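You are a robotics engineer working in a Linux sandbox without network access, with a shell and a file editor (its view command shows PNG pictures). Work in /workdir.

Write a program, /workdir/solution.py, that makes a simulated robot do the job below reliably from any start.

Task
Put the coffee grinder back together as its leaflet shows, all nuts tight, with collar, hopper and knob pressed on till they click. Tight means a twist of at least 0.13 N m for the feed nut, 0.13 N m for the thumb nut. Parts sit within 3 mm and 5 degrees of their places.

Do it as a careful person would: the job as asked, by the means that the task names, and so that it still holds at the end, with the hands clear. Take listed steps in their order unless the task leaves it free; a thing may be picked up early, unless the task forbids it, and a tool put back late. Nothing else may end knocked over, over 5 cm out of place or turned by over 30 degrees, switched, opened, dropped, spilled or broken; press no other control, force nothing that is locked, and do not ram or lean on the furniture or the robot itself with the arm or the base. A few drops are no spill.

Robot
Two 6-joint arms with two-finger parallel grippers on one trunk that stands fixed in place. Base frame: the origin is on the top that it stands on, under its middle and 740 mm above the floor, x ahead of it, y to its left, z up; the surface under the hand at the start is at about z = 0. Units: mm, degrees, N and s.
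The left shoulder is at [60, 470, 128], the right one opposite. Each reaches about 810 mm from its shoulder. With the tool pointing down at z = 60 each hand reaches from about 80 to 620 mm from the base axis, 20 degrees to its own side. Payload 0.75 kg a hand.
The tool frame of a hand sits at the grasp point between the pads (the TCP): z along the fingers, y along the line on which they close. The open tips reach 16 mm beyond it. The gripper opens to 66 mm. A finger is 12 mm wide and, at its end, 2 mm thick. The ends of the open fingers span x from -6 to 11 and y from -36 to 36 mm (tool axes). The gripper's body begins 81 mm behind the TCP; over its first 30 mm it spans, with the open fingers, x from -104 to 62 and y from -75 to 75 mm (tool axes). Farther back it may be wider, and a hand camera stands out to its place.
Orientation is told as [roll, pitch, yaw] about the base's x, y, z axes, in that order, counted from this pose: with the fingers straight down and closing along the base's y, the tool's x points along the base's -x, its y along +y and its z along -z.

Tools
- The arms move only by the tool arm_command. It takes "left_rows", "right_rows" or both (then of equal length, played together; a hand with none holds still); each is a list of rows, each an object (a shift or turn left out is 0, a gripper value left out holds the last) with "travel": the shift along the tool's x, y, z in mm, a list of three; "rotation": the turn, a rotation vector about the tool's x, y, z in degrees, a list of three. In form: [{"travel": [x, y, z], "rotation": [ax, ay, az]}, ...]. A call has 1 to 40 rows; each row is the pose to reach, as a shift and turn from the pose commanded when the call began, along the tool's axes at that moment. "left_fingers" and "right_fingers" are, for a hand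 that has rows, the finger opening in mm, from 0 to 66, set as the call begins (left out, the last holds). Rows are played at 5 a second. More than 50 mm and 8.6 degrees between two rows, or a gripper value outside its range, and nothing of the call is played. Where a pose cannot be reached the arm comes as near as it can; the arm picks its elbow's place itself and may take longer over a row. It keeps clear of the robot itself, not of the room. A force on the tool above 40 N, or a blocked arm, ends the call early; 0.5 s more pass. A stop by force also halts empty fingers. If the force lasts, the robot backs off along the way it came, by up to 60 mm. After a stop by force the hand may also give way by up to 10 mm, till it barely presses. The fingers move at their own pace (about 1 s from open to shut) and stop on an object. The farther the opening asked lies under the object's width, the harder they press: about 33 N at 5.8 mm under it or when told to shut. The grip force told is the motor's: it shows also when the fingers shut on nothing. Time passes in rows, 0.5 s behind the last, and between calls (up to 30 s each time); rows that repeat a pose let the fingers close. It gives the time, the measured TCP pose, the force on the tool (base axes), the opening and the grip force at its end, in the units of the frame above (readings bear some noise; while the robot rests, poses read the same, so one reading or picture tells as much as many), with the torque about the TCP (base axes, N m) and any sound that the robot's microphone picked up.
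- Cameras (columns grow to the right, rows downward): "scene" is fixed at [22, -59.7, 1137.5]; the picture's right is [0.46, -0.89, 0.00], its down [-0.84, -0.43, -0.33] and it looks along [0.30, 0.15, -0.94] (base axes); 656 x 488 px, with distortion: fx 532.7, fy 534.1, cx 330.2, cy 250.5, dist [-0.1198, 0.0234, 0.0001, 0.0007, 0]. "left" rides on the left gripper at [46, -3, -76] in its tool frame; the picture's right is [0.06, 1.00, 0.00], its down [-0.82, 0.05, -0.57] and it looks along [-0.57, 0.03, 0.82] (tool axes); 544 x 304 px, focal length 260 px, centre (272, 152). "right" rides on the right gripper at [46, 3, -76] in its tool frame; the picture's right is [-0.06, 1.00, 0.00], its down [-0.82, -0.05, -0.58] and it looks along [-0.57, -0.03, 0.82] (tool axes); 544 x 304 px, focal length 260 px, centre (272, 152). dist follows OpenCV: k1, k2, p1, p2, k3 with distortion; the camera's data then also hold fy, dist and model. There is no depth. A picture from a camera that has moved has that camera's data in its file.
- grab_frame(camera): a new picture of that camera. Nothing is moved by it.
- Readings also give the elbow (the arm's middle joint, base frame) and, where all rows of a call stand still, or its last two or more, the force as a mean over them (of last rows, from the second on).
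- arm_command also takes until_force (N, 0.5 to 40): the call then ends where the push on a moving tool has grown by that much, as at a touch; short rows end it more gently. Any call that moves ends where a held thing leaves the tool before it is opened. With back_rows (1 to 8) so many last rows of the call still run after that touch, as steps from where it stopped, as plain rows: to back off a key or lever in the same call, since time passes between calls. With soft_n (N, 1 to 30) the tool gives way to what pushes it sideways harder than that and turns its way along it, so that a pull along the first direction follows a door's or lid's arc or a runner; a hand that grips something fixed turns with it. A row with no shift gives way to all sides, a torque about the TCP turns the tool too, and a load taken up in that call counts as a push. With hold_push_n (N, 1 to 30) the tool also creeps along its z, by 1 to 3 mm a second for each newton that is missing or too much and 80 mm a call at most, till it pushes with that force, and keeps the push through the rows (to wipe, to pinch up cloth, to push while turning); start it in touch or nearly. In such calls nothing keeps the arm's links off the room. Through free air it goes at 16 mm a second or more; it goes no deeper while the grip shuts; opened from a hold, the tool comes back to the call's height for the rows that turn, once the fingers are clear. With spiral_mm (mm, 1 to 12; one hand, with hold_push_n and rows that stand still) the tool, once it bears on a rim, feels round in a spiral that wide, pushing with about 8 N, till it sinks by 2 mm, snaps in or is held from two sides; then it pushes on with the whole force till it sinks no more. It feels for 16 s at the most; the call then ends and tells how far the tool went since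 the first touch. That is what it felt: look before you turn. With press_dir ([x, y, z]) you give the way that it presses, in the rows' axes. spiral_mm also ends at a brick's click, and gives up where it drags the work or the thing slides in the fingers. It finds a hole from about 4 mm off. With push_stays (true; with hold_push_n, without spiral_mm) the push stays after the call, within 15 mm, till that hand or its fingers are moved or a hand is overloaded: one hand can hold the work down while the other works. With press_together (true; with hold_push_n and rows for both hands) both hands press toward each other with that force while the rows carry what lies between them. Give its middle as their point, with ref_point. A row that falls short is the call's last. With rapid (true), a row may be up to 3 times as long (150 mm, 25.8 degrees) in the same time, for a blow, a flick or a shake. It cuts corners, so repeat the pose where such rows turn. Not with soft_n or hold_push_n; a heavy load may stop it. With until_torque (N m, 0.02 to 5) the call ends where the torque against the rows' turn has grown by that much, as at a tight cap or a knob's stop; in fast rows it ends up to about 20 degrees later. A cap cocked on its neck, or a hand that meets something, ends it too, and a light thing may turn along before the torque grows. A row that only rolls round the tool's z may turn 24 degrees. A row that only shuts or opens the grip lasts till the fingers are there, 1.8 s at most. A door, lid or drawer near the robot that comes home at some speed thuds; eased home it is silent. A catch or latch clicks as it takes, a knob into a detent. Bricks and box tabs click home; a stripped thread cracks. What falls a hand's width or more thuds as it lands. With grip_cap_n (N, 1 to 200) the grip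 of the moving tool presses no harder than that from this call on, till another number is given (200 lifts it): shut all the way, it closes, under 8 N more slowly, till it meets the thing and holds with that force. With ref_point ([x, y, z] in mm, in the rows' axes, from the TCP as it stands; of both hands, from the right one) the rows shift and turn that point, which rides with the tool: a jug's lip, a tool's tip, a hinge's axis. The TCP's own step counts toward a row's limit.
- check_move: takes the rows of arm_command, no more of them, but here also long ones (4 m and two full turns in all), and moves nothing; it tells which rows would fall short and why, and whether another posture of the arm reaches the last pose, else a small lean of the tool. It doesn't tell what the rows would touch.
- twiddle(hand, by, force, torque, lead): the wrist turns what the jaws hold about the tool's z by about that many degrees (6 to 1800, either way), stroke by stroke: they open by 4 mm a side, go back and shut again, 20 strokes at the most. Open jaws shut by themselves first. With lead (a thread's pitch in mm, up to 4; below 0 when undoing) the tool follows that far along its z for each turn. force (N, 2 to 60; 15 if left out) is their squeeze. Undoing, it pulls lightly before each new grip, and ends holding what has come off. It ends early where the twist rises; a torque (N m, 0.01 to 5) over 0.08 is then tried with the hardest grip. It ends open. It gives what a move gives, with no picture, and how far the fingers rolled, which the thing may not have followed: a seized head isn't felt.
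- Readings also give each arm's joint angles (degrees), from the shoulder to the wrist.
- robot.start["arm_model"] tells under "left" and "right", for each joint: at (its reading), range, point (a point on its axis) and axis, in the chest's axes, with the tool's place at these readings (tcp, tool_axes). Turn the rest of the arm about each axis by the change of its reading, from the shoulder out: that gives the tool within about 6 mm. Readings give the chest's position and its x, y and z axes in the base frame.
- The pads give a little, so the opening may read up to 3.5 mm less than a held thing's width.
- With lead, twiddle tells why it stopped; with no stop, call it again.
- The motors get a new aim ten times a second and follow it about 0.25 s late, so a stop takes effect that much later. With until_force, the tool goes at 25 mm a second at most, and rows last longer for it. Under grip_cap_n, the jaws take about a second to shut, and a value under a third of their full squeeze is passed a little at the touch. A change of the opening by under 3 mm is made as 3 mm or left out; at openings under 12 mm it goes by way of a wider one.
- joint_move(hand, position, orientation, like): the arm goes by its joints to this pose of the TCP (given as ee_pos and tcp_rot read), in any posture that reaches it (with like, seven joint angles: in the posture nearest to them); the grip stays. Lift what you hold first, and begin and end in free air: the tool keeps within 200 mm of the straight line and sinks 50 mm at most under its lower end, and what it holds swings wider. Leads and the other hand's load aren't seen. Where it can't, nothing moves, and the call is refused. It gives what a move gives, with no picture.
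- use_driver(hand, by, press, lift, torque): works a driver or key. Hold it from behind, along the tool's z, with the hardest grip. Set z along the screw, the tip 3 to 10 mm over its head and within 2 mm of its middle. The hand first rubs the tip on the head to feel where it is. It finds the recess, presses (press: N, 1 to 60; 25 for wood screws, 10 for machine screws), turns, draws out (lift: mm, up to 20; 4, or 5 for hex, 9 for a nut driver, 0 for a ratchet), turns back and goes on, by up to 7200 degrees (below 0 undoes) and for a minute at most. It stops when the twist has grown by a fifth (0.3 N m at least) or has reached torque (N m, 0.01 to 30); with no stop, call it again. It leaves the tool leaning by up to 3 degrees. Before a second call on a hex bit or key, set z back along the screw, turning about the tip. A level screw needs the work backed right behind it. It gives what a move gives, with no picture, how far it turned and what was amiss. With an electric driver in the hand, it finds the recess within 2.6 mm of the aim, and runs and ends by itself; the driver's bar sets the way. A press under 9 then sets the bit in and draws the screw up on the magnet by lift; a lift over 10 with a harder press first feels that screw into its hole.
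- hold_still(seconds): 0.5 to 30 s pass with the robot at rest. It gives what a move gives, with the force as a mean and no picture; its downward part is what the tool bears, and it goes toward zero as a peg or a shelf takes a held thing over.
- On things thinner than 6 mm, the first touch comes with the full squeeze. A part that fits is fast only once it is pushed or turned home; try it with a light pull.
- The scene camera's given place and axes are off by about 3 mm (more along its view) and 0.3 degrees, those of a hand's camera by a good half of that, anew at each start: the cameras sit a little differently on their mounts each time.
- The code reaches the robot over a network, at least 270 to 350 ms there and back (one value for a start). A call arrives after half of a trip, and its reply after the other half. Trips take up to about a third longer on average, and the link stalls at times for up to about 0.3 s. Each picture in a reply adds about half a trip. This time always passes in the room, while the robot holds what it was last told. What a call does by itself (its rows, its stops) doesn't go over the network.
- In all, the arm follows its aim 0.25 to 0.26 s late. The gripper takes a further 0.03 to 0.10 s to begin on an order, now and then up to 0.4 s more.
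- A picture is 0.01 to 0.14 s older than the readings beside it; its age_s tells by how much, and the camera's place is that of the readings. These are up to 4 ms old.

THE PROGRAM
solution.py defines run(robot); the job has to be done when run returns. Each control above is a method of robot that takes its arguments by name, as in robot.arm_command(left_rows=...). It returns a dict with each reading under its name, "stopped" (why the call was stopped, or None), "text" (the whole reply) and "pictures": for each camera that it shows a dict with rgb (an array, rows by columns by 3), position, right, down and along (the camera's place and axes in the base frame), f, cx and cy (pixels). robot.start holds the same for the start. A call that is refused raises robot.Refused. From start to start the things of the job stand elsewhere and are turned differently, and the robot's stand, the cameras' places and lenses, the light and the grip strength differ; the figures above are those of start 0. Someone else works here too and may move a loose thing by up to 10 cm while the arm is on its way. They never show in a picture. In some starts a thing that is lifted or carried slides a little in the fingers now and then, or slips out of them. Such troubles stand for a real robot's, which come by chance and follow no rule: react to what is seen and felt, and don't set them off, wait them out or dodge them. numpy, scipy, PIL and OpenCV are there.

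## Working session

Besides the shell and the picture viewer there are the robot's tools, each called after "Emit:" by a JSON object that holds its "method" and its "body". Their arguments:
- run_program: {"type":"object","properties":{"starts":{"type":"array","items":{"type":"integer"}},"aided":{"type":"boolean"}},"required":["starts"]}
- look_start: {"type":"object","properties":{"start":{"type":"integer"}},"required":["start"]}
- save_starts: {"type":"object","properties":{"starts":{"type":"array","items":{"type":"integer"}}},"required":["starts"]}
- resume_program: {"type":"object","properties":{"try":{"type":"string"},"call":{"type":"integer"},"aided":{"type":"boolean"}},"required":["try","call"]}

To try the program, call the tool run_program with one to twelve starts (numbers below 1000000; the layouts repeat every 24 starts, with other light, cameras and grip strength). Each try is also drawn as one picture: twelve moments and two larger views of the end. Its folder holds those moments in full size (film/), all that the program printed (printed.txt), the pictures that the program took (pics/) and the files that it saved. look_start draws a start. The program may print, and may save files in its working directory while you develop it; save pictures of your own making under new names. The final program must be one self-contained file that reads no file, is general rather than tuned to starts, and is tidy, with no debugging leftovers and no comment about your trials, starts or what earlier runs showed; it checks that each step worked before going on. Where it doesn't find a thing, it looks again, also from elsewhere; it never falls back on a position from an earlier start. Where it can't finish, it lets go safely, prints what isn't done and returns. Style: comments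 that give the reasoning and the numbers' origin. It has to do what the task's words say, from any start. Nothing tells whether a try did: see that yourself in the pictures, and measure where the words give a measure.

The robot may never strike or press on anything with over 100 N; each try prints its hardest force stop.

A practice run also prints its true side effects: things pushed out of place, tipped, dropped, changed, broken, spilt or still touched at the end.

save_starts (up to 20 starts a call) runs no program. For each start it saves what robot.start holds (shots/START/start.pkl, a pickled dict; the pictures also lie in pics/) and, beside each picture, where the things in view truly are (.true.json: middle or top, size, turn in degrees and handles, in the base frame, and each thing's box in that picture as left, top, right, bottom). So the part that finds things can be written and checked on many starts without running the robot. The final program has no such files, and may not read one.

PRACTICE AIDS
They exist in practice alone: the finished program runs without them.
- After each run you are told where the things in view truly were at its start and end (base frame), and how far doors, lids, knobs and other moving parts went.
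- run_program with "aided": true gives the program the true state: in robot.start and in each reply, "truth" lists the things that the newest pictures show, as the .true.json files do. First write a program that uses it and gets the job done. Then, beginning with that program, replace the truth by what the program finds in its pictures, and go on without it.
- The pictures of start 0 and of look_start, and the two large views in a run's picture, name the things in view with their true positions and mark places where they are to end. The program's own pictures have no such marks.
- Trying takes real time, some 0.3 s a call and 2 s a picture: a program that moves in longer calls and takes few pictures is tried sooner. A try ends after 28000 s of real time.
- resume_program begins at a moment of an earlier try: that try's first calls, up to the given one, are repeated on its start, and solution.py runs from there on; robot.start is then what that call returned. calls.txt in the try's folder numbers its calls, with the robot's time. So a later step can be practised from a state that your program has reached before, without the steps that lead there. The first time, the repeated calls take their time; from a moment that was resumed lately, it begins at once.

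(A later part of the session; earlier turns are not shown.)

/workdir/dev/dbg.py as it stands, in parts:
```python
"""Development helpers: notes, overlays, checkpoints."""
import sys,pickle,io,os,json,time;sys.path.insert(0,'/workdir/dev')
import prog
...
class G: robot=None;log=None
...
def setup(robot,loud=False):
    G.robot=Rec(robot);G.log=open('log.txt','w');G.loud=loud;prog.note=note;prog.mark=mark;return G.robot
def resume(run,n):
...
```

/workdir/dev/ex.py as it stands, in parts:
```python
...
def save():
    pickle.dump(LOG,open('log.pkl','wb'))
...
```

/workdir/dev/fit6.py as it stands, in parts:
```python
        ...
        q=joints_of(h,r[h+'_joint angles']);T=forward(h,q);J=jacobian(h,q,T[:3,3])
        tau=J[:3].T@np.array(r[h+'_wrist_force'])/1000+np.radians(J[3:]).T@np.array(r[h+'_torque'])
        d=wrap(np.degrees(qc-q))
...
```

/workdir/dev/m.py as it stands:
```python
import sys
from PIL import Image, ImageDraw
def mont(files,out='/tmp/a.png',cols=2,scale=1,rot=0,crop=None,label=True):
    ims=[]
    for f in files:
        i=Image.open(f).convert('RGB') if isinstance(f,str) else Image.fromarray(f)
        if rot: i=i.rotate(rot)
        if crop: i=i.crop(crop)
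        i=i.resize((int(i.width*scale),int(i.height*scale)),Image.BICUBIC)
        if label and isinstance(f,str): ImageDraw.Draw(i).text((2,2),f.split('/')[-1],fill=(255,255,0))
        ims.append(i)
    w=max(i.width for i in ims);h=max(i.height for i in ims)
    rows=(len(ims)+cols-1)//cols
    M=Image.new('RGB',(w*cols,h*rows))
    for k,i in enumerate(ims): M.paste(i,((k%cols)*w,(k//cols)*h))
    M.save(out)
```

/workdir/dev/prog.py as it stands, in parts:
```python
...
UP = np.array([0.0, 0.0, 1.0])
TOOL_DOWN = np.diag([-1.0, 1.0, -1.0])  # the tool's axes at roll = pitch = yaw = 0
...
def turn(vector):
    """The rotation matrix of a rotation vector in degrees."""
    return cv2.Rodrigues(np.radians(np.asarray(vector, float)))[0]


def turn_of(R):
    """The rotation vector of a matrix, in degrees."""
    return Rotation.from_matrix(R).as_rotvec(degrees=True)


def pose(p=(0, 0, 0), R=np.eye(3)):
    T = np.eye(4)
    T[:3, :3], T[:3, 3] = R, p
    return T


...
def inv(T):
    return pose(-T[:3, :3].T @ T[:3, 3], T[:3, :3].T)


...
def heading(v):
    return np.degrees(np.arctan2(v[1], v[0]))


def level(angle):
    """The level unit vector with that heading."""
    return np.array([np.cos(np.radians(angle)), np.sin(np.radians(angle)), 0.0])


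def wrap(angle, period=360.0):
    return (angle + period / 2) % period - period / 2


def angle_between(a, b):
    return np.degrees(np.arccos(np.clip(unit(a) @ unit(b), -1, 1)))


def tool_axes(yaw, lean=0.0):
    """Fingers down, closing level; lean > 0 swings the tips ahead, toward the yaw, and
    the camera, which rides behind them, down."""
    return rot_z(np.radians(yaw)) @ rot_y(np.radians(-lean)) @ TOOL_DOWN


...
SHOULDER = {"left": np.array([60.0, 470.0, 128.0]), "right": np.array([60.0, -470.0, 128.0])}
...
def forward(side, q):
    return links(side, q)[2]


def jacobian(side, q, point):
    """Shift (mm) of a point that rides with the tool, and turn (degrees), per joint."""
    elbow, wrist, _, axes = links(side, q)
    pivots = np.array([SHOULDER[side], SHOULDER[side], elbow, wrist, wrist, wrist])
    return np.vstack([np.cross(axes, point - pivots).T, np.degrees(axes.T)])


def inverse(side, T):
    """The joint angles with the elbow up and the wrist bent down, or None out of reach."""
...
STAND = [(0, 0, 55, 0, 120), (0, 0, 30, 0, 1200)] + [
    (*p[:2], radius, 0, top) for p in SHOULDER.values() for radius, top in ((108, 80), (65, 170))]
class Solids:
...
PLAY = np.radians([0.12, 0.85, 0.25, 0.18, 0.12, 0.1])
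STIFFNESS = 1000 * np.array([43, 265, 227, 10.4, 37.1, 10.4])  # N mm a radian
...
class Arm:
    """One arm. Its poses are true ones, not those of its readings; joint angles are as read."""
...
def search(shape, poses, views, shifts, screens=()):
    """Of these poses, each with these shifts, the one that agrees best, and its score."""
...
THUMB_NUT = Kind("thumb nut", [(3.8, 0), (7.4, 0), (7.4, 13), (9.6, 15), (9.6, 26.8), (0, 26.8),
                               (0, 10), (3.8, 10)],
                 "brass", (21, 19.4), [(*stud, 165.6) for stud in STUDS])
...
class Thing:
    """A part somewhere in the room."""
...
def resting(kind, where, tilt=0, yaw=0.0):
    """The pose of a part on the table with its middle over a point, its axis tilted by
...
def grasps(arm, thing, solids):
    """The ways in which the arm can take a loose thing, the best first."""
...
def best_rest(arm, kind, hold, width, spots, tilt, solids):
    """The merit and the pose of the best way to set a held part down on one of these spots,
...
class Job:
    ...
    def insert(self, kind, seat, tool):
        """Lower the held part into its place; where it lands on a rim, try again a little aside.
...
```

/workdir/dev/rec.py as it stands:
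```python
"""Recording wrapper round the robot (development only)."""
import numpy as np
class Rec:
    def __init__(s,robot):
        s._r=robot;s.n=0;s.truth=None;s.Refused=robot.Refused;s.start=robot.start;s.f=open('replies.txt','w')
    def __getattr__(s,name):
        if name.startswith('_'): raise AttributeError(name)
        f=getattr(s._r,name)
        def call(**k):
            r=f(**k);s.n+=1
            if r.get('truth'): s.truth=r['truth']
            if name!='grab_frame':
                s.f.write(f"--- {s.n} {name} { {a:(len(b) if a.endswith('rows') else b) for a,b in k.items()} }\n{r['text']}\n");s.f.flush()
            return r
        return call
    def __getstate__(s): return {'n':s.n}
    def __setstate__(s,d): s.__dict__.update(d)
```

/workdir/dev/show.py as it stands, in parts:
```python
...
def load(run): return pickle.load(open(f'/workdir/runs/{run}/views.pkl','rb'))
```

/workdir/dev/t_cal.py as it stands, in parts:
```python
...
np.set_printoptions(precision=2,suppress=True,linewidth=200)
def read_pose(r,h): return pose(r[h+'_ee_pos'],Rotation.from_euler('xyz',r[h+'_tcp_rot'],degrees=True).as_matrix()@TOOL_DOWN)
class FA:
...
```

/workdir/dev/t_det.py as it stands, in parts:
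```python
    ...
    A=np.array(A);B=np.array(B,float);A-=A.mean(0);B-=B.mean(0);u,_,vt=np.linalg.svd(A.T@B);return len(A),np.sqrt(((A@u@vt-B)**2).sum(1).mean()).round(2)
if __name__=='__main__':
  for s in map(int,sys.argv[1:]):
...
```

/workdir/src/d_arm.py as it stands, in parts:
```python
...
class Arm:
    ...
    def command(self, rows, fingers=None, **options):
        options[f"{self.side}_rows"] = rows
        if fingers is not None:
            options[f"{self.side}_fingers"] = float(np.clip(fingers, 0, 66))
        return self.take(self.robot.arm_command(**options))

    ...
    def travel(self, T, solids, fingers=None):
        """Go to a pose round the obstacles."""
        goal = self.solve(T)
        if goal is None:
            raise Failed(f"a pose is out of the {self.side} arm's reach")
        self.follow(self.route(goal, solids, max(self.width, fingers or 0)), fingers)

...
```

```bash
cd /workdir/dev; cat > fr.py <<'E'
from dbg import *
import re
def replies(run):
    out=[]
    for blk in open(f'/workdir/runs/{run}/replies.txt').read().split('--- ')[1:]:
        L=blk.split('\n');d={'n':int(L[0].split()[0]),'head':L[0]}
        for l in L[1:]:
            if ': ' in l:
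                k,v=l.split(': ',1)
                try: d[k]=np.array(json.loads(v))
                except: d[k]=v
        out.append(d)
    return out
def state(d,side='left'):
    T=pose(d[side+'_ee_pos'],Rotation.from_euler('xyz',d[side+'_tcp_rot'],degrees=True).as_matrix()@TOOL_DOWN)
    q=inverse(side,T);J=jacobian(side,q,T[:3,3])
    tau=-(J[:3].T@d[side+'_wrist_force']/1000+np.radians(J[3:]).T@d[side+'_torque'])
    return q,tau,T
if __name__=='__main__':
  np.set_printoptions(precision=2)
  for s in (0,1,2,3,5,7,9):
    R=replies(f'029_start{s}');rows=[]
    for a,b in zip(R,R[1:]):
        m=re.search(r"'left_rows': (\d+)",b['head'])
        if m and int(m[1])>7 and 'torque' not in b['head']:
            qa,_,_=state(a);q,tau,T=state(b);rows.append(np.r_[np.degrees(q-qa),tau,np.hypot(*(T[:2,3]-SHOULDER['left'][:2]))])
    A=np.array(rows);o=[]
    for j in range(6):
        ok=np.abs(A[:,j])>6;sg=np.sign(A[ok,j]);r=(A[ok,12]-450)/100;y=A[ok,6+j]
        X=np.c_[sg,sg*r,np.ones(len(r))];c=least_squares(lambda c:X@c-y,np.zeros(3),loss='cauchy',f_scale=0.15 if j<3 else .03).x
        o.append(f'{c[0]:.2f}{c[1]:+.2f}r{c[2]:+.2f}~{np.median(np.abs(X@c-y)):.2f}')
    print(s,*o)
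  print(np.degrees(PLAY),PLAY*STIFFNESS/1000)
E
python fr.py; python - <<'E'
import sys;sys.path.insert(0,'/workdir/dev')
from fr import *
np.set_printoptions(precision=2)
R=replies('029_start1');p=None
for d in R:
    if 249<=d['n']<=281:
        q,tau,T=state(d)
        if p is not None: print(d['n'],d['t'],np.degrees(q-p),tau,T[:3,3])
        p=q
E
```

```text
0 0.09-0.06r-0.08~0.17 0.27-0.10r+0.50~0.36 -0.17+0.58r+4.48~0.33 0.05+0.08r+0.08~0.12 0.08+0.08r+0.01~2.27 0.01-0.00r+0.00~0.02
1 0.31+0.03r-0.04~0.23 -1.29-0.50r-0.25~0.23 4.59+0.71r+0.05~0.11 0.05+0.03r-0.01~0.11 -0.37+0.41r+0.60~2.08 0.03+0.01r-0.01~0.02
2 0.22-0.01r+0.03~0.17 -1.16-0.47r-0.16~0.45 0.83-0.47r+0.64~1.33 -0.06+0.00r+0.03~0.13 -0.03-0.22r+0.19~1.79 0.02-0.00r+0.00~0.02
3 0.16+0.02r+0.01~0.16 -0.80-0.29r-0.28~0.26 1.26+0.53r+2.60~0.49 -0.01-0.03r+0.09~0.11 -0.04-0.19r+0.01~1.62 0.02-0.00r+0.01~0.02
5 0.16+0.06r-0.05~0.11 -0.76-0.28r-0.16~0.53 -1.05+0.21r+2.58~1.68 0.02+0.04r-0.01~0.11 -0.01-0.18r+0.07~2.01 0.01-0.01r+0.01~0.01
7 0.20+0.03r+0.06~0.23 -1.06-0.23r-0.56~0.86 0.02-0.28r+1.98~1.40 -0.10+0.03r+0.04~0.10 -0.02-0.11r+0.34~1.57 0.01-0.01r-0.00~0.02
9 0.13-0.01r-0.07~0.19 0.10+0.11r+0.07~0.95 1.21+0.47r+2.85~1.79 -0.03-0.02r+0.05~0.13 0.07-0.08r+0.19~1.92 0.01-0.00r+0.01~0.02
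[0.12 0.85 0.25 0.18 0.12 0.1 ] [0.09 3.93 0.99 0.03 0.08 0.02]
251 579.1 [-0.04  0.04  0.34 -0.7  -0.51 -0.01] [-0.37  1.7   1.74 -0.18  0.31 -0.02] [325.9 104.2 184.8]
252 580.4 [ 0.22  0.31  0.52  0.04 -0.24  0.25] [-0.02  0.1  -0.65  0.02 -0.46  0.03] [326.9 105.9 179.6]
253 581.7 [-0.25  0.21 -0.15  0.17  0.54 -0.16] [ 0.22 -0.74 -1.99  0.12 -1.38  0.01] [325.1 106.  178.7]
254 583.0 [ 0.02  0.01  0.01 -0.37 -0.37  0.03] [ 0.19 -1.06 -2.69 -0.04 -1.77  0.02] [325.  104.3 178.6]
255 584.3 [ 0.02  0.05 -0.31  0.28  0.31 -0.09] [ 0.64 -2.34 -4.79  0.2  -2.47 -0.01] [326.  104.9 179.8]
256 585.8 [ 0.07  0.04  1.55 -0.06 -2.02  0.24] [0.3  1.71 2.25 0.3  0.72 0.04] [327.  104.1 171.4]
257 587.3 [-0.03  0.01  0.93  0.19 -1.2  -0.09] [-0.18  3.18  3.53  0.06  0.89  0.01] [327.7 103.9 166.4]
258 588.8 [ 0.08 -0.04  0.14 -0.06 -0.18 -0.01] [-0.23  3.65  3.56 -0.1   0.65 -0.01] [328.1 104.1 166. ]
259 590.4 [ 0.05  0.01  0.01  0.   -0.01  0.05] [-0.68  4.69  4.45 -0.27  0.83 -0.04] [328.4 104.3 165.9]
260 592.0 [ 0.01 -0.04 -2.74 -0.34  3.52  0.28] [-0.11 -3.18 -2.17 -0.22  0.15 -0.01] [326.4 105.1 180.6]
262 594.8 [-3.29 -2.69  4.29  7.21 -5.46 -4.04] [ 0.18  0.13  4.24 -0.03  3.08 -0.03] [326.  104.  179.8]
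263 596.0 [-0.21 -0.46  0.81 -0.01 -0.38 -0.73] [ 0.18 -0.39  4.02 -0.05  3.15 -0.03] [323.4 104.8 179.1]
264 597.3 [ 0.08 -0.39  0.48  0.01 -0.27  0.57] [ 0.39  0.05  4.13 -0.02  3.    0.06] [323.2 106.2 179.6]
265 598.6 [ 0.21  0.01 -0.01 -0.34 -0.37 -0.05] [ 0.7  -0.44  4.04  0.09  3.16 -0.04] [324.3 105.4 179.6]
266 600.1 [-0.19 -0.    0.9   0.77 -1.2  -0.36] [-0.48  1.61  1.31 -0.21 -0.01 -0.01] [325.6 105.4 175.2]
267 601.6 [-0.17  0.08  0.49  0.02 -0.56 -0.22] [-0.32  1.79  1.53 -0.09  0.08  0.01] [324.6 104.6 172. ]
268 603.2 [-0.02  0.09  0.83  0.06 -0.83 -0.01] [-0.14  1.2   1.46 -0.04  0.32  0.02] [324.4 104.9 167. ]
269 604.6 [ 0.02 -0.02  0.19 -0.05 -0.25  0.01] [-0.2   1.09  1.13 -0.12  0.11 -0.01] [324.4 104.8 166.2]
270 606.2 [-0.01  0.1  -0.1   0.05  0.08 -0.02] [ 0.19  0.61  0.6   0.09  0.   -0.01] [324.6 104.7 165.9]
271 607.8 [ 0.04  0.02  0.06 -0.09 -0.03  0.04] [ 0.04  0.99  0.58  0.05 -0.22  0.01] [324.5 104.8 165.4]
272 609.5 [ 0.01  0.   -2.96  0.06  3.7   0.24] [-0.04 -1.71 -3.99  0.13 -2.06  0.03] [324.2 106.  180.7]
274 611.6 [ 0.1  -0.   -0.14 -0.3  -0.16  0.15] [ 0.14 -0.27 -1.04  0.19 -0.9   0.02] [324.6 105.  181.4]
275 612.9 [-0.02  0.05  0.19  0.59 -0.83 -0.  ] [ 0.01  1.69  2.45 -0.06  0.87 -0.01] [327.4 104.2 180.3]
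276 614.2 [ 0.02  0.01  0.02 -0.31  0.42 -0.34] [0.68 0.86 0.51 0.22 0.11 0.02] [325.8 105.  179.9]
277 615.7 [ 0.01  0.1   0.95  0.19 -0.93 -0.  ] [0.06 1.69 1.65 0.04 0.24 0.03] [326.2 105.7 174.2]
278 617.2 [ 0.    0.22  1.04  0.06 -1.18 -0.02] [0.18 1.47 1.39 0.1  0.14 0.  ] [326.4 105.7 167.1]
279 618.7 [ 0.04  0.01  0.45  0.04 -0.61  0.09] [ 0.06  5.45  5.51 -0.18  1.27 -0.04] [326.9 105.7 164.7]
280 620.4 [ 0.01 -0.07  0.14  0.04 -0.21 -0.01] [-0.16  5.81  6.19 -0.32  1.52 -0.01] [327.1 105.7 164.5]
281 621.8 [-0.04 -0.    0.03  0.09 -0.08 -0.05] [-0.46  5.34  5.77 -0.49  1.47 -0.07] [327.2 105.6 164.4]
```

```bash
cd /workdir; cat > solution.py <<'E'
import sys; sys.path.insert(0,'/workdir/dev')
from dbg import *
def run(robot):
    robot=setup(robot);arm=Arm(robot,'left');C=[arm.read.copy()];out=[]
    old=arm.command
    def cmd(rows,fingers=None,**o):
        r=old(rows,fingers,**o);C[0]=C[0]@pose(rows[-1].get('travel',(0,0,0)),turn(rows[-1].get('rotation',(0,0,0))));return r
    arm.command=cmd
    def goto(c,n=4):
        c0=inverse('left',C[0]);S=inv(C[0])
        rows=[]
        for t in np.linspace(0,1,n+1)[1:]:
            s=S@forward('left',c0+t*(c-c0));rows.append({'travel':s[:3,3].tolist(),'rotation':turn_of(s[:3,:3]).tolist()})
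        cmd(rows)
    for reach in (300,420,500):
        arm.travel(pose(SHOULDER['left']*[1,1,0]+reach*level(-45)+235*UP,tool_axes(-45)),Solids())
        c=inverse('left',C[0])
        for k,(amp,n) in enumerate([(-2.5,4),(0,4),(0,1),(0,1),(-2.5,4),(0,4),(.3,2),(.6,2),(.9,2),(.6,2),(.3,2),(0,2),(-.3,2),(-.6,2),(-.9,2),(-1.2,2),(-1.5,2)]):
            cc=c+np.radians(amp);goto(cc,n)
            out.append(np.r_[reach,amp,arm.reply['t'],np.degrees(cc-arm.q),np.degrees(arm.q-c)])
    np.save('fr.npy',out)
E
```

```text
(no output)
```

Emit:
{"method": "run_program", "body": {"starts": [1,5,9]}}

```text
start 1: the program ran to its end; ended at 78 s after 54 calls; force stops 0; side effects: none; picture: runs/030_start1/film.png
truly, at the start (base frame, mm): grinder motor base middle [362.0, 25.0, 88.0], turned -90.0 degrees; thrust washer middle [438.0, 159.0, 4.0], turned -94.0 degrees; burr carrier middle [204.0, 302.0, 6.0], turned 45.0 degrees; lower burr middle [372.0, 432.0, 4.0], turned -110.0 degrees; die spring middle [574.0, 37.0, 8.0], turned -72.0 degrees; die spring middle [434.0, 403.0, 8.0], turned 42.0 degrees; upper burr holder middle [433.0, 307.0, 17.0], turned -119.0 degrees; bean guard middle [524.0, -87.0, 11.0], turned -50.0 degrees; hopper lid middle [193.0, -117.0, 15.0], turned 89.0 degrees; grounds spout middle [280.0, 281.0, 21.0], turned 46.0 degrees; cleaning brush middle [271.0, 134.0, 34.0], turned 80.0 degrees; dosing cup middle [420.0, -190.0, 28.0], turned -76.0 degrees; feed nut middle [319.0, 226.0, 13.0], turned 53.0 degrees; thumb nut middle [265.0, 205.0, 10.0], turned 137.0 degrees; thumb nut middle [197.0, -183.0, 10.0], turned 92.0 degrees; thumb nut middle [155.0, -15.0, 10.0], turned 35.0 degrees
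truly, at the end (base frame, mm): grinder motor base middle [362.0, 25.0, 88.0], turned -90.0 degrees; thrust washer middle [438.0, 159.0, 4.0], turned -94.0 degrees; burr carrier middle [204.0, 302.0, 6.0], turned 45.0 degrees; lower burr middle [372.0, 432.0, 4.0], turned -110.0 degrees; die spring middle [574.0, 37.0, 8.0], turned -72.0 degrees; die spring middle [434.0, 403.0, 8.0], turned 42.0 degrees; upper burr holder middle [433.0, 307.0, 17.0], turned -119.0 degrees; bean guard middle [524.0, -87.0, 11.0], turned -50.0 degrees; hopper lid middle [193.0, -117.0, 15.0], turned 89.0 degrees; grounds spout middle [280.0, 281.0, 21.0], turned 46.0 degrees; cleaning brush middle [271.0, 134.0, 34.0], turned 80.0 degrees; dosing cup middle [420.0, -190.0, 28.0], turned -76.0 degrees; feed nut middle [319.0, 226.0, 13.0], turned 53.0 degrees; thumb nut middle [265.0, 205.0, 10.0], turned 137.0 degrees; thumb nut middle [197.0, -183.0, 10.0], turned 92.0 degrees; thumb nut middle [155.0, -15.0, 10.0], turned 35.0 degrees

start 5: the program ran to its end; ended at 78 s after 54 calls; force stops 0; side effects: none; picture: runs/030_start5/film.png
truly, at the start (base frame, mm): grinder motor base middle [340.0, 116.0, 88.0], turned 18.0 degrees; thrust washer middle [314.0, 375.0, 4.0], turned -159.0 degrees; burr carrier middle [395.0, 370.0, 6.0], turned 51.0 degrees; lower burr middle [89.0, 171.0, 4.0], turned 99.0 degrees; die spring middle [463.0, 476.0, 8.0], turned 57.0 degrees; upper burr holder middle [543.0, 83.0, 17.0], turned -51.0 degrees; bean guard middle [582.0, -66.0, 11.0], turned -122.0 degrees; hopper lid middle [502.0, -264.0, 15.0], turned -121.0 degrees; grounds spout middle [211.0, -29.0, 21.0], turned 160.0 degrees; cleaning brush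 middle [472.0, 348.0, 34.0], turned 39.0 degrees; dosing cup middle [381.0, -291.0, 28.0], turned 94.0 degrees; feed nut middle [111.0, 232.0, 13.0], turned -128.0 degrees; thumb nut middle [127.0, -79.0, 10.0], turned -65.0 degrees; thumb nut middle [451.0, -47.0, 10.0], turned -39.0 degrees; thumb nut middle [208.0, -92.0, 10.0], turned 130.0 degrees; grind collar middle [160.0, 91.0, 7.0], turned -150.0 degrees
truly, at the end (base frame, mm): grinder motor base middle [340.0, 116.0, 88.0], turned 18.0 degrees; thrust washer middle [314.0, 375.0, 4.0], turned -159.0 degrees; burr carrier middle [395.0, 370.0, 6.0], turned 51.0 degrees; lower burr middle [89.0, 171.0, 4.0], turned 99.0 degrees; die spring middle [463.0, 476.0, 8.0], turned 57.0 degrees; upper burr holder middle [543.0, 83.0, 17.0], turned -51.0 degrees; bean guard middle [582.0, -66.0, 11.0], turned -122.0 degrees; hopper lid middle [502.0, -264.0, 15.0], turned -121.0 degrees; grounds spout middle [211.0, -29.0, 21.0], turned 160.0 degrees; cleaning brush middle [472.0, 348.0, 34.0], turned 39.0 degrees; dosing cup middle [381.0, -291.0, 28.0], turned 94.0 degrees; feed nut middle [111.0, 232.0, 13.0], turned -128.0 degrees; thumb nut middle [127.0, -79.0, 10.0], turned -65.0 degrees; thumb nut middle [451.0, -47.0, 10.0], turned -39.0 degrees; thumb nut middle [208.0, -92.0, 10.0], turned 130.0 degrees; grind collar middle [160.0, 91.0, 7.0], turned -150.0 degrees

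start 9: the program ran to its end; ended at 75 s after 54 calls; force stops 0; side effects: none; picture: runs/030_start9/film.png
truly, at the start (base frame, mm): grinder motor base middle [372.0, 7.0, 88.0], turned 97.0 degrees; thrust washer middle [84.0, 285.0, 4.0], turned 153.0 degrees; burr carrier middle [167.0, 277.0, 6.0], turned 152.0 degrees; lower burr middle [292.0, 278.0, 4.0], turned 42.0 degrees; die spring middle [314.0, 408.0, 8.0], turned -128.0 degrees; die spring middle [378.0, 442.0, 8.0], turned -74.0 degrees; upper burr holder middle [443.0, 246.0, 17.0], turned -74.0 degrees; bean guard middle [338.0, -337.0, 11.0], turned 31.0 degrees; hopper lid middle [553.0, 33.0, 15.0], turned -65.0 degrees; grounds spout middle [444.0, 365.0, 21.0], turned -80.0 degrees; cleaning brush middle [187.0, -20.0, 34.0], turned 108.0 degrees; dosing cup middle [274.0, -226.0, 28.0], turned -45.0 degrees; feed nut middle [104.0, 151.0, 13.0], turned 72.0 degrees; thumb nut middle [392.0, 139.0, 10.0], turned -66.0 degrees; thumb nut middle [236.0, -3.0, 10.0], turned -138.0 degrees; thumb nut middle [103.0, 88.0, 10.0], turned 50.0 degrees
truly, at the end (base frame, mm): grinder motor base middle [372.0, 7.0, 88.0], turned 97.0 degrees; thrust washer middle [84.0, 285.0, 4.0], turned 153.0 degrees; burr carrier middle [167.0, 277.0, 6.0], turned 152.0 degrees; lower burr middle [292.0, 278.0, 4.0], turned 42.0 degrees; die spring middle [314.0, 408.0, 8.0], turned -128.0 degrees; die spring middle [378.0, 442.0, 8.0], turned -74.0 degrees; upper burr holder middle [443.0, 246.0, 17.0], turned -74.0 degrees; bean guard middle [338.0, -337.0, 11.0], turned 31.0 degrees; hopper lid middle [553.0, 33.0, 15.0], turned -65.0 degrees; grounds spout middle [444.0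, 365.0, 21.0], turned -80.0 degrees; cleaning brush middle [187.0, -20.0, 34.0], turned 108.0 degrees; dosing cup middle [274.0, -226.0, 28.0], turned -45.0 degrees; feed nut middle [104.0, 151.0, 13.0], turned 72.0 degrees; thumb nut middle [392.0, 139.0, 10.0], turned -66.0 degrees; thumb nut middle [236.0, -3.0, 10.0], turned -138.0 degrees; thumb nut middle [103.0, 88.0, 10.0], turned 50.0 degrees
```

```bash
cd /workdir; python - <<'E'
import numpy as np
np.set_printoptions(precision=2,suppress=True,linewidth=200)
A=np.load('runs/030_start1/fr.npy')
print(A[17:34,1:])
for s in (1,5,9):
    A=np.load(f'runs/030_start{s}/fr.npy').reshape(3,17,-1)
    for a in A: print(s,a[0,0],'play',(a[5,3:9]-a[4,3:9])/2,'bias',(a[5,3:9]+a[4,3:9])/2,'slow',(a[8,3:9]-a[16,3:9])/2,'rep',a[5,9:]-a[1,9:])
E
```

```text
[[-2.5  30.1  -0.11 -1.46 -0.56 -0.13 -0.43 -0.24 -2.39 -1.04 -1.94 -2.37 -2.07 -2.26]
 [ 0.   31.9   0.    0.78  0.22  0.27  0.15  0.27 -0.   -0.78 -0.22 -0.27 -0.15 -0.27]
 [ 0.   33.   -0.03  0.66  0.25  0.18  0.05  0.23  0.03 -0.66 -0.25 -0.18 -0.05 -0.23]
 [ 0.   34.1  -0.03  0.69  0.16  0.18  0.1   0.23  0.03 -0.69 -0.16 -0.18 -0.1  -0.23]
 [-2.5  35.8  -0.25 -1.43 -0.95 -0.02  0.02 -0.39 -2.25 -1.07 -1.55 -2.48 -2.52 -2.11]
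 [ 0.   37.4  -0.02  0.31  0.84  0.28 -0.19  0.25  0.02 -0.31 -0.84 -0.28  0.19 -0.25]
 [ 0.3  38.7  -0.03  0.54  0.19  0.28  0.22  0.11  0.33 -0.24  0.11  0.02  0.08  0.19]
 [ 0.6  40.    0.07  0.79 -0.01  0.18  0.48  0.18  0.53 -0.19  0.61  0.42  0.12  0.42]
 [ 0.9  41.3   0.14  0.81  0.2   0.27  0.35  0.22  0.76  0.09  0.7   0.63  0.55  0.68]
 [ 0.6  42.6  -0.13  0.39 -0.18 -0.03 -0.04 -0.05  0.73  0.21  0.78  0.63  0.64  0.65]
 [ 0.3  43.9  -0.1   0.08 -0.37 -0.12 -0.06 -0.    0.4   0.22  0.67  0.42  0.36  0.3 ]
 [ 0.   45.1  -0.19 -0.23 -0.39 -0.02 -0.03  0.05  0.19  0.23  0.39  0.02  0.03 -0.05]
 [-0.3  46.5  -0.14 -0.54 -0.42 -0.12 -0.28  0.12 -0.16  0.24  0.12 -0.18 -0.02 -0.42]
 [-0.6  47.8  -0.2  -0.87 -0.27  0.07 -0.4   0.1  -0.4   0.27 -0.33 -0.67 -0.2  -0.7 ]
 [-0.9  49.1  -0.19 -1.11 -0.37 -0.14 -0.36  0.01 -0.71  0.21 -0.53 -0.76 -0.54 -0.91]
 [-1.2  50.4  -0.29 -1.33 -0.21 -0.16 -0.39 -0.07 -0.91  0.13 -0.99 -1.04 -0.81 -1.13]
 [-1.5  51.6  -0.32 -1.63 -0.39  0.02 -0.29 -0.18 -1.18  0.13 -1.11 -1.52 -1.21 -1.32]]
1 300.0 play [ 0.08  0.95  0.39  0.24  0.16 -0.12] bias [-0.21  0.06 -0.3   0.17  0.13 -0.24] slow [0.14 0.99 0.4  0.13 0.3  0.05] rep [ 0.19  0.02  0.13 -0.21  0.05  0.19]
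1 420.0 play [ 0.11  0.87  0.89  0.15 -0.11  0.32] bias [-0.13 -0.56 -0.06  0.13 -0.09 -0.07] slow [0.23 1.22 0.3  0.12 0.32 0.2 ] rep [ 0.02  0.48 -0.62 -0.    0.34  0.02]
1 500.0 play [0.14 1.25 0.43 0.13 0.22 0.07] bias [-0.18 -0.74 -0.16  0.25 -0.03 -0.11] slow [ 0.13  1.15 -0.22  0.06  0.31 -0.05] rep [ 0.26 -0.43  0.65 -0.13 -0.23  0.32]
5 300.0 play [0.19 0.8  0.52 0.24 0.29 0.04] bias [-0.1   0.37 -0.34  0.05  0.24 -0.16] slow [ 0.17  0.94  0.28  0.04  0.32 -0.03] rep [-0.15 -0.14 -0.11  0.2   0.05  0.05]
5 420.0 play [ 0.19  1.17  0.16  0.12  0.47 -0.02] bias [-0.12 -0.09 -0.14  0.15  0.06 -0.14] slow [ 0.09  1.24 -0.01  0.17  0.41 -0.09] rep [-0.17 -0.07 -0.05  0.19 -0.08  0.25]
5 500.0 play [0.16 1.18 0.12 0.27 0.31 0.18] bias [-0.26 -0.6   0.26  0.11 -0.23 -0.27] slow [0.13 0.88 0.19 0.2  0.01 0.08] rep [ 0.2   0.27 -0.52 -0.12  0.25  0.27]
9 300.0 play [0.35 0.61 0.68 0.27 0.26 0.25] bias [-0.15  0.08 -0.24  0.26  0.02 -0.16] slow [0.22 0.81 0.37 0.08 0.41 0.13] rep [-0.06  0.07 -0.05 -0.1  -0.02 -0.06]
9 420.0 play [0.34 1.06 0.54 0.06 0.24 0.29] bias [ 0.08 -0.3  -0.19  0.21  0.02  0.29] slow [ 0.11  0.82  0.38  0.14 -0.07  0.08] rep [-0.34  0.11 -0.64  0.11  0.43 -0.23]
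9 500.0 play [0.2  1.05 0.41 0.1  0.2  0.37] bias [-0.06 -0.38 -0.21  0.05  0.12  0.  ] slow [ 0.17  1.06 -0.07  0.2   0.25  0.04] rep [-0.15  0.01 -0.2   0.34  0.09 -0.46]
```

```bash
cd /workdir; cat > solution.py <<'E'
import sys; sys.path.insert(0,'/workdir/dev')
from dbg import *
def run(robot):
    robot=setup(robot);arm=Arm(robot,'left');out=[]
    arm.travel(pose(SHOULDER['left']*[1,1,0]+440*level(-45)+235*UP,tool_axes(-45)),Solids())
    up=[-8,-16,-20]
    V={'plain':up+[-10,0],'rep1':up+[-10,0,0],'rep3':up+[-10,0,0,0,0],'ease':up+[-12,-6,-3,-1,0],'slow':up+[-16,-12,-9,-6,-4,-3,-2,-1,-.5,0],'short':[-5,-10,-7,-4,-2,-1,0],'still':[0,0]}
    for name,z in V.items():
        for k in range(8):
            arm.command([{'travel':[0,0,float(x)]} for x in z])
            out.append(np.r_[arm.read[:3,3],np.degrees(arm.q)])
    np.save('fr.npy',out)
E
```

```text
(no output)
```

Emit:
{"method": "run_program", "body": {"starts": [1]}}

```text
start 1: the program ran to its end; ended at 131 s after 57 calls; force stops 0; side effects: none; picture: runs/031_start1/film.png
truly, at the start (base frame, mm): grinder motor base middle [362.0, 25.0, 88.0], turned -90.0 degrees; thrust washer middle [438.0, 159.0, 4.0], turned -94.0 degrees; burr carrier middle [204.0, 302.0, 6.0], turned 45.0 degrees; lower burr middle [372.0, 432.0, 4.0], turned -110.0 degrees; die spring middle [574.0, 37.0, 8.0], turned -72.0 degrees; die spring middle [434.0, 403.0, 8.0], turned 42.0 degrees; upper burr holder middle [433.0, 307.0, 17.0], turned -119.0 degrees; bean guard middle [524.0, -87.0, 11.0], turned -50.0 degrees; hopper lid middle [193.0, -117.0, 15.0], turned 89.0 degrees; grounds spout middle [280.0, 281.0, 21.0], turned 46.0 degrees; cleaning brush middle [271.0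, 134.0, 34.0], turned 80.0 degrees; dosing cup middle [420.0, -190.0, 28.0], turned -76.0 degrees; feed nut middle [319.0, 226.0, 13.0], turned 53.0 degrees; thumb nut middle [265.0, 205.0, 10.0], turned 137.0 degrees; thumb nut middle [197.0, -183.0, 10.0], turned 92.0 degrees; thumb nut middle [155.0, -15.0, 10.0], turned 35.0 degrees
truly, at the end (base frame, mm): grinder motor base middle [362.0, 25.0, 88.0], turned -90.0 degrees; thrust washer middle [438.0, 159.0, 4.0], turned -94.0 degrees; burr carrier middle [204.0, 302.0, 6.0], turned 45.0 degrees; lower burr middle [372.0, 432.0, 4.0], turned -110.0 degrees; die spring middle [574.0, 37.0, 8.0], turned -72.0 degrees; die spring middle [434.0, 403.0, 8.0], turned 42.0 degrees; upper burr holder middle [433.0, 307.0, 17.0], turned -119.0 degrees; bean guard middle [524.0, -87.0, 11.0], turned -50.0 degrees; hopper lid middle [193.0, -117.0, 15.0], turned 89.0 degrees; grounds spout middle [280.0, 281.0, 21.0], turned 46.0 degrees; cleaning brush middle [271.0, 134.0, 34.0], turned 80.0 degrees; dosing cup middle [420.0, -190.0, 28.0], turned -76.0 degrees; feed nut middle [319.0, 226.0, 13.0], turned 53.0 degrees; thumb nut middle [265.0, 205.0, 10.0], turned 137.0 degrees; thumb nut middle [197.0, -183.0, 10.0], turned 92.0 degrees; thumb nut middle [155.0, -15.0, 10.0], turned 35.0 degrees
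```

```bash
cd /workdir; python - <<'E'
import numpy as np
np.set_printoptions(precision=2,suppress=True,linewidth=200)
A=np.load('runs/031_start1/fr.npy');A-=A.mean(0);A=A.reshape(7,8,-1)
for n,a in zip('plain rep1 rep3 ease slow short still'.split(),A): print(n,a.mean(0)[:3],'sd',a.std(0))
print(A[:,:,0]);print(A[:,:,1]);print(A[:,:,2])
E
```

```text
plain [-0.48 -0.23  1.31] sd [0.59 0.36 1.32 0.06 0.11 0.25 0.   0.11 0.06]
rep1 [ 0.1  -0.04 -0.05] sd [0.19 0.31 1.36 0.02 0.03 0.26 0.   0.14 0.02]
rep3 [0.06 0.21 0.12] sd [0.14 0.16 0.81 0.01 0.03 0.16 0.   0.09 0.01]
ease [ 0.15 -0.01  0.21] sd [0.19 0.2  0.8  0.01 0.04 0.16 0.   0.09 0.01]
slow [ 0.1  -0.06 -0.5 ] sd [0.18 0.26 0.79 0.02 0.02 0.14 0.   0.06 0.02]
short [ 0.16 -0.12 -0.04] sd [0.23 0.16 0.69 0.02 0.03 0.14 0.   0.08 0.02]
still [-0.09  0.24 -1.05] sd [0.13 0.09 0.48 0.02 0.03 0.09 0.   0.05 0.02]
[[-1.  -1.6 -0.6 -0.5 -0.4 -0.2 -0.   0.5]
 [ 0.3  0.1  0.2 -0.  -0.2  0.4  0.1 -0.1]
 [ 0.3 -0.1  0.1 -0.1  0.1 -0.1  0.1  0.2]
 [ 0.2 -0.1  0.4 -0.  -0.  -0.   0.4  0.3]
 [-0.   0.1  0.4 -0.2 -0.  -0.   0.2  0.3]
 [-0.2  0.1  0.4  0.6 -0.   0.1  0.1  0.2]
 [ 0.1  0.1 -0.  -0.1 -0.2 -0.2 -0.2 -0.2]]
[[-0.79  0.21 -0.59 -0.39  0.31 -0.09 -0.09 -0.39]
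 [-0.39 -0.19 -0.29 -0.19  0.21 -0.29  0.31  0.51]
 [ 0.11  0.41  0.21  0.31  0.11  0.41  0.21 -0.09]
 [ 0.01  0.31  0.01  0.21  0.01  0.01 -0.19 -0.39]
 [ 0.01 -0.09  0.11  0.41  0.01  0.01 -0.39 -0.49]
 [ 0.01 -0.19 -0.39 -0.29 -0.19  0.01  0.11  0.01]
 [ 0.21  0.31  0.41  0.11  0.21  0.21  0.21  0.31]]
[[ 3.   0.4  2.8  2.8 -0.5  0.3  0.1  1.6]
 [ 1.   1.5  1.2  0.3 -1.   0.7 -1.9 -2.2]
 [ 0.6 -1.1  0.4 -0.1  0.2 -0.6 -0.2  1.8]
 [ 1.4 -0.3  1.1  0.1 -0.9 -0.8  0.8  0.3]
 [-0.3 -0.4  0.7 -2.1 -0.3 -1.3 -0.  -0.3]
 [-1.2 -0.2  0.1  1.3  0.1 -0.7  0.3 -0. ]
 [-0.2 -0.5 -0.7 -1.2 -1.3 -1.4 -1.5 -1.6]]
```

```bash
cd /workdir; for s in 2 3; do grep -E ' push |MISHAP' -A1 runs/029_start$s/log.txt | grep -E 'push \S*[0-9]|grinder|MISHAP' | cut -c1-130 | awk 'NR%2==1 || /grinder/'; done; for s in 1 6 9; do grep -E ' push ' -A1 runs/029_start$s/log.txt | tail -2| cut -c1-130;done; grep -h 'locate' runs/029_*/log.txt | awk '{for(i=3;i<=NF;i++) if($i ~ /^-?[0-9]/){print $(i-1),$i,$(i+1),$(i+5);break}}' | sort -k3,3n | head -12 | tr '\n' ';'; cd dev;  python -c "
from m import mont;import glob
mont(['../runs/029_start2/n0133_grinder.jpg','../runs/029_start3/n0099_locate.jpg','../runs/029_start2/n0485_locate.jpg','../runs/029_start0/n0397_inspect.jpg'],scale=0.7)"
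```

```text
118 push -6.78 [12.7 2.2 -5.4] [-1.0 -0.5 -2.0] [-7.0 -24.8 6.6] [1.8 0.1 -0.8 0.3 0.8 0.5]
120 push 25.40 [-3.1 -0.5 4.5] [0.6 -0.3 0.8] [-4.1 -17.8 6.6] [1.0 -0.2 -0.4 0.4 0.2 0.6]
122 push 54.91 [-0.5 -0.1 1.2] [0.0 0.1 0.2] [-12.7 -23.2 6.9] [0.2 -0.1 -0.7 1.9 -0.6 -0.8]
124 push 78.75 [3.0 0.5 1.1] [0.0 0.2 -0.3] [-15.1 -23.7 6.2] [0.3 -0.1 -0.5 2.3 -0.7 -1.9]
133 grinder 0.07 0.16 [15.0 -0.3 0.0] 30.67 [0.1 0.1 0.1 0.1]
133 MISHAP the grinder is not where it was
225 push -1.80 [1.8 0.7 -12.8] [-0.9 0.8 -0.4] [14.1 -2.6 -5.4] [2.3 -1.2 -0.6 0.0 -0.1 1.1]
227 push 22.52 [-0.2 -0.1 15.4] [0.9 -0.6 0.2] [-16.0 -34.2 3.7] [2.2 0.0 -0.8 1.0 -0.0 0.3]
236 grinder 0.44 0.68 [2.3 13.7 -0.1] 1.86 [0.0 0.0 0.1 0.0]
485 MISHAP the thumb nut is not where it was
99 MISHAP the brush is not where it was
193 push 2.69 [0.6 0.5 -2.6] [-0.4 -0.1 -0.8] [2.7 -11.9 -4.0] [2.1 -0.2 -0.5 0.9 0.3 0.5]
195 push 18.48 [0.9 0.7 -0.2] [-0.1 0.3 -0.7] [23.3 -1.9 -4.3] [2.9 -0.4 -0.3 1.1 0.5 -0.1]
197 push 40.04 [-0.2 -0.2 -0.1] [0.2 0.1 0.1] [25.2 2.0 -4.2] [3.2 -0.5 -0.5 1.0 0.4 0.2]
199 push 67.30 [-1.0 -0.8 1.1] [-0.0 -0.0 0.3] [23.8 2.1 -4.5] [2.8 -0.3 -0.4 1.1 0.1 0.2]
201 push 91.02 [0.6 0.5 1.8] [0.0 -0.2 -0.2] [6.4 -14.8 2.5] [2.8 0.0 -0.2 1.4 0.0 0.1]
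211 grinder 0.64 0.76 [-0.9 -0.5 0.1] 2.42 [0.0 0.0 0.1 0.0]
186 push 107.33 [-0.6 -0.8 -2.9] [-0.5 -0.2 0.5] [24.3 2.4 -3.8] [3.2 -0.3 0.3 1.0 0.6 -0.8]
195 grinder 0.57 0.70 [9.4 12.3 0.2] 0.96 [0.0 0.0 0.1 0.0]
132 push 118.03 [0.1 0.0 0.8] [-0.0 -0.1 0.2] [-8.8 -27.2 2.2] [2.6 0.1 0.1 1.5 -0.1 0.4]
141 grinder 0.56 0.69 [0.1 1.1 -0.4] 5.60 [0.0 0.0 0.1 0.0]
136 push 90.81 [-0.5 -0.2 -0.8] [0.0 -0.3 0.5] [2.8 -15.8 2.3] [2.0 -0.4 0.2 1.7 0.1 -0.3]
145 grinder 0.53 0.73 [-1.1 1.2 0.2] -6.68 [0.0 0.0 0.1 0.0]
collar 0.00 0.05 3.65;nut 0.01 0.06 3.43;washer 0.02 0.08 3.46;brush 0.51 0.34 1.47;nut 0.59 0.39 1.01;nut 0.59 0.50 0.63;brush 0.53 0.51 1.48;brush 0.46 0.52 1.43;brush 0.47 0.52 1.66;spring 0.55 0.53 0.76;nut 0.41 0.54 0.88;nut 0.43 0.56 0.32;
```

View /tmp/a.png

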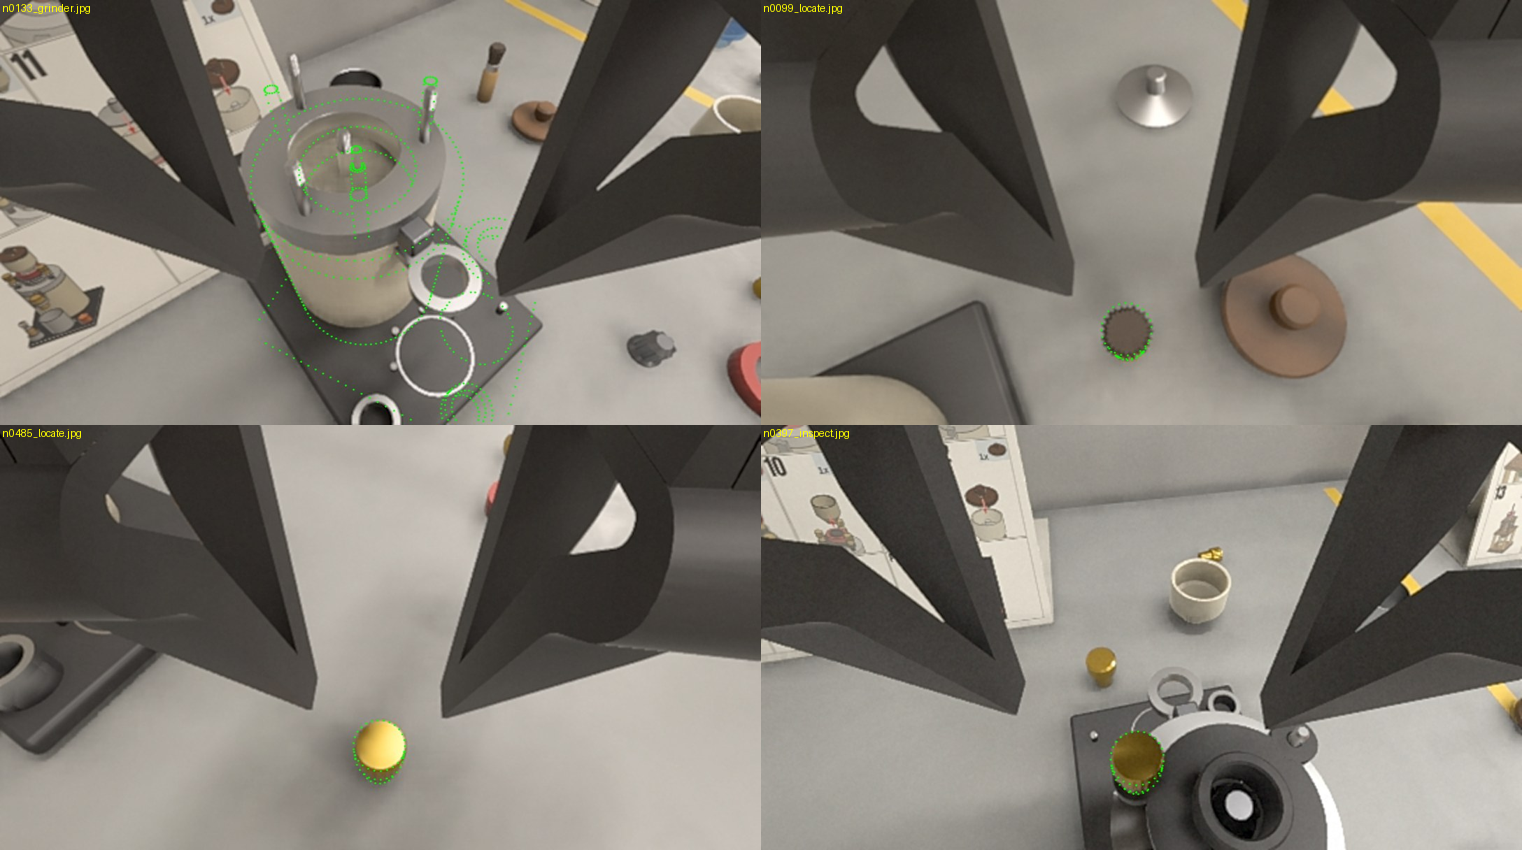

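```bash
cd /workdir/dev; cat > t_up.py <<'E'
from dbg import *
class R: n=0;truth=None
G.robot=R()
job,_=resume('029_start0',301);arm=job.left;S=Solids(STAND)
sh=SHOULDER['left']
for reach in (280,350,420,490,550):
    o=[]
    for rel in range(0,181,30):
        th=Thing(THUMB_NUT,resting(THUMB_NUT,(sh+reach*level(-45))[:2],90,-45+rel))
        gs=[g for g in grasps(arm,th,S) if g.width<20]
        ok=[]
        for g in gs:
            m,goal=best_rest(arm,THUMB_NUT,g.hold,g.width,[((sh+r*level(-45))[:2],0) for r in (330,450)],0,S)
            if goal is not None:
                T=goal@inv(g.hold);ok.append(f'{wrap(g.yaw+45):.0f}/{g.lean}>{angle_between(T[:3,2],-UP):.0f}@{wrap(heading(T[:3,2])+45):.0f}({m+g.merit:.0f})')
        print(reach,rel,len(gs),*ok)
E
python t_up.py
```

```text
280 0 6 0/-24>66@120(16) 0/-36>54@120(15)
280 30 18 30/-24>66@120(16) 30/-36>54@120(15) -150/45>45@-180(12) -150/54>36@-180(11)
280 60 18 60/-24>66@120(15) 60/-36>54@120(14) -120/45>45@-180(14) -120/54>36@-180(13)
280 90 18 90/-24>66@120(15) 90/-36>54@120(14) -90/45>45@-180(14) -90/54>36@-180(13)
280 120 18 120/-24>66@120(15) 120/-36>54@120(14) -60/45>45@-180(13) -60/54>36@-180(12)
280 150 18 150/-24>66@120(14) 150/-36>54@120(11) -30/45>45@-180(11) -30/54>36@-180(6)
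280 180 6
350 0 6 0/-24>66@120(16) 0/-36>54@120(15)
350 30 18 30/-24>66@120(16) 30/-36>54@120(15) -150/45>45@-180(12) -150/54>36@-180(10)
350 60 18 60/-24>66@120(15) 60/-36>54@120(14) -120/45>45@-180(14) -120/54>36@-180(13)
350 90 18 90/-24>66@120(15) 90/-36>54@120(14) -90/45>45@-180(14) -90/54>36@-180(13)
350 120 18 120/-24>66@120(15) 120/-36>54@120(13) -60/45>45@-180(13) -60/54>36@-180(12)
350 150 18 150/-24>66@120(14) 150/-36>54@120(12) -30/45>45@-180(13) -30/54>36@-180(11)
350 180 6
420 0 6 0/-24>66@120(16) 0/-36>54@120(11)
420 30 16 30/-24>66@120(16) 30/-36>54@120(13)
420 60 18 60/-24>66@120(15) 60/-36>54@120(14) -120/45>45@-180(14) -120/54>36@-180(12)
420 90 18 90/-24>66@120(15) 90/-36>54@120(14) -90/45>45@-180(14) -90/54>36@-180(13)
420 120 18 120/-24>66@120(15) 120/-36>54@120(13) -60/45>45@-180(13) -60/54>36@-180(12)
420 150 17 150/-24>66@120(15) 150/-36>54@120(12) -30/45>45@-180(13) -30/54>36@-180(12)
420 180 6
490 0 4
490 30 13
490 60 16 60/-24>66@120(15) 60/-36>54@120(10)
490 90 18 90/-24>66@120(15) 90/-36>54@120(14) -90/45>45@-180(14) -90/54>36@-180(13)
490 120 17 120/-24>66@120(15) 120/-36>54@120(14) -60/45>45@-180(14) -60/54>36@-180(12)
490 150 14 150/-24>66@120(15) 150/-36>54@120(13) -30/45>45@-180(13) -30/54>36@-180(12)
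490 180 4
550 0 4
550 30 10
550 60 12
550 90 18 90/-24>66@120(15) 90/-36>54@120(13) -90/45>45@-180(13) -90/54>36@-180(10)
550 120 12 120/-24>66@120(15) 120/-36>54@120(14) -60/45>45@-180(14) -60/54>36@-180(13)
550 150 10 150/-24>66@120(15) 150/-36>54@120(13) -30/45>45@-180(13) -30/54>36@-180(12)
550 180 3
```

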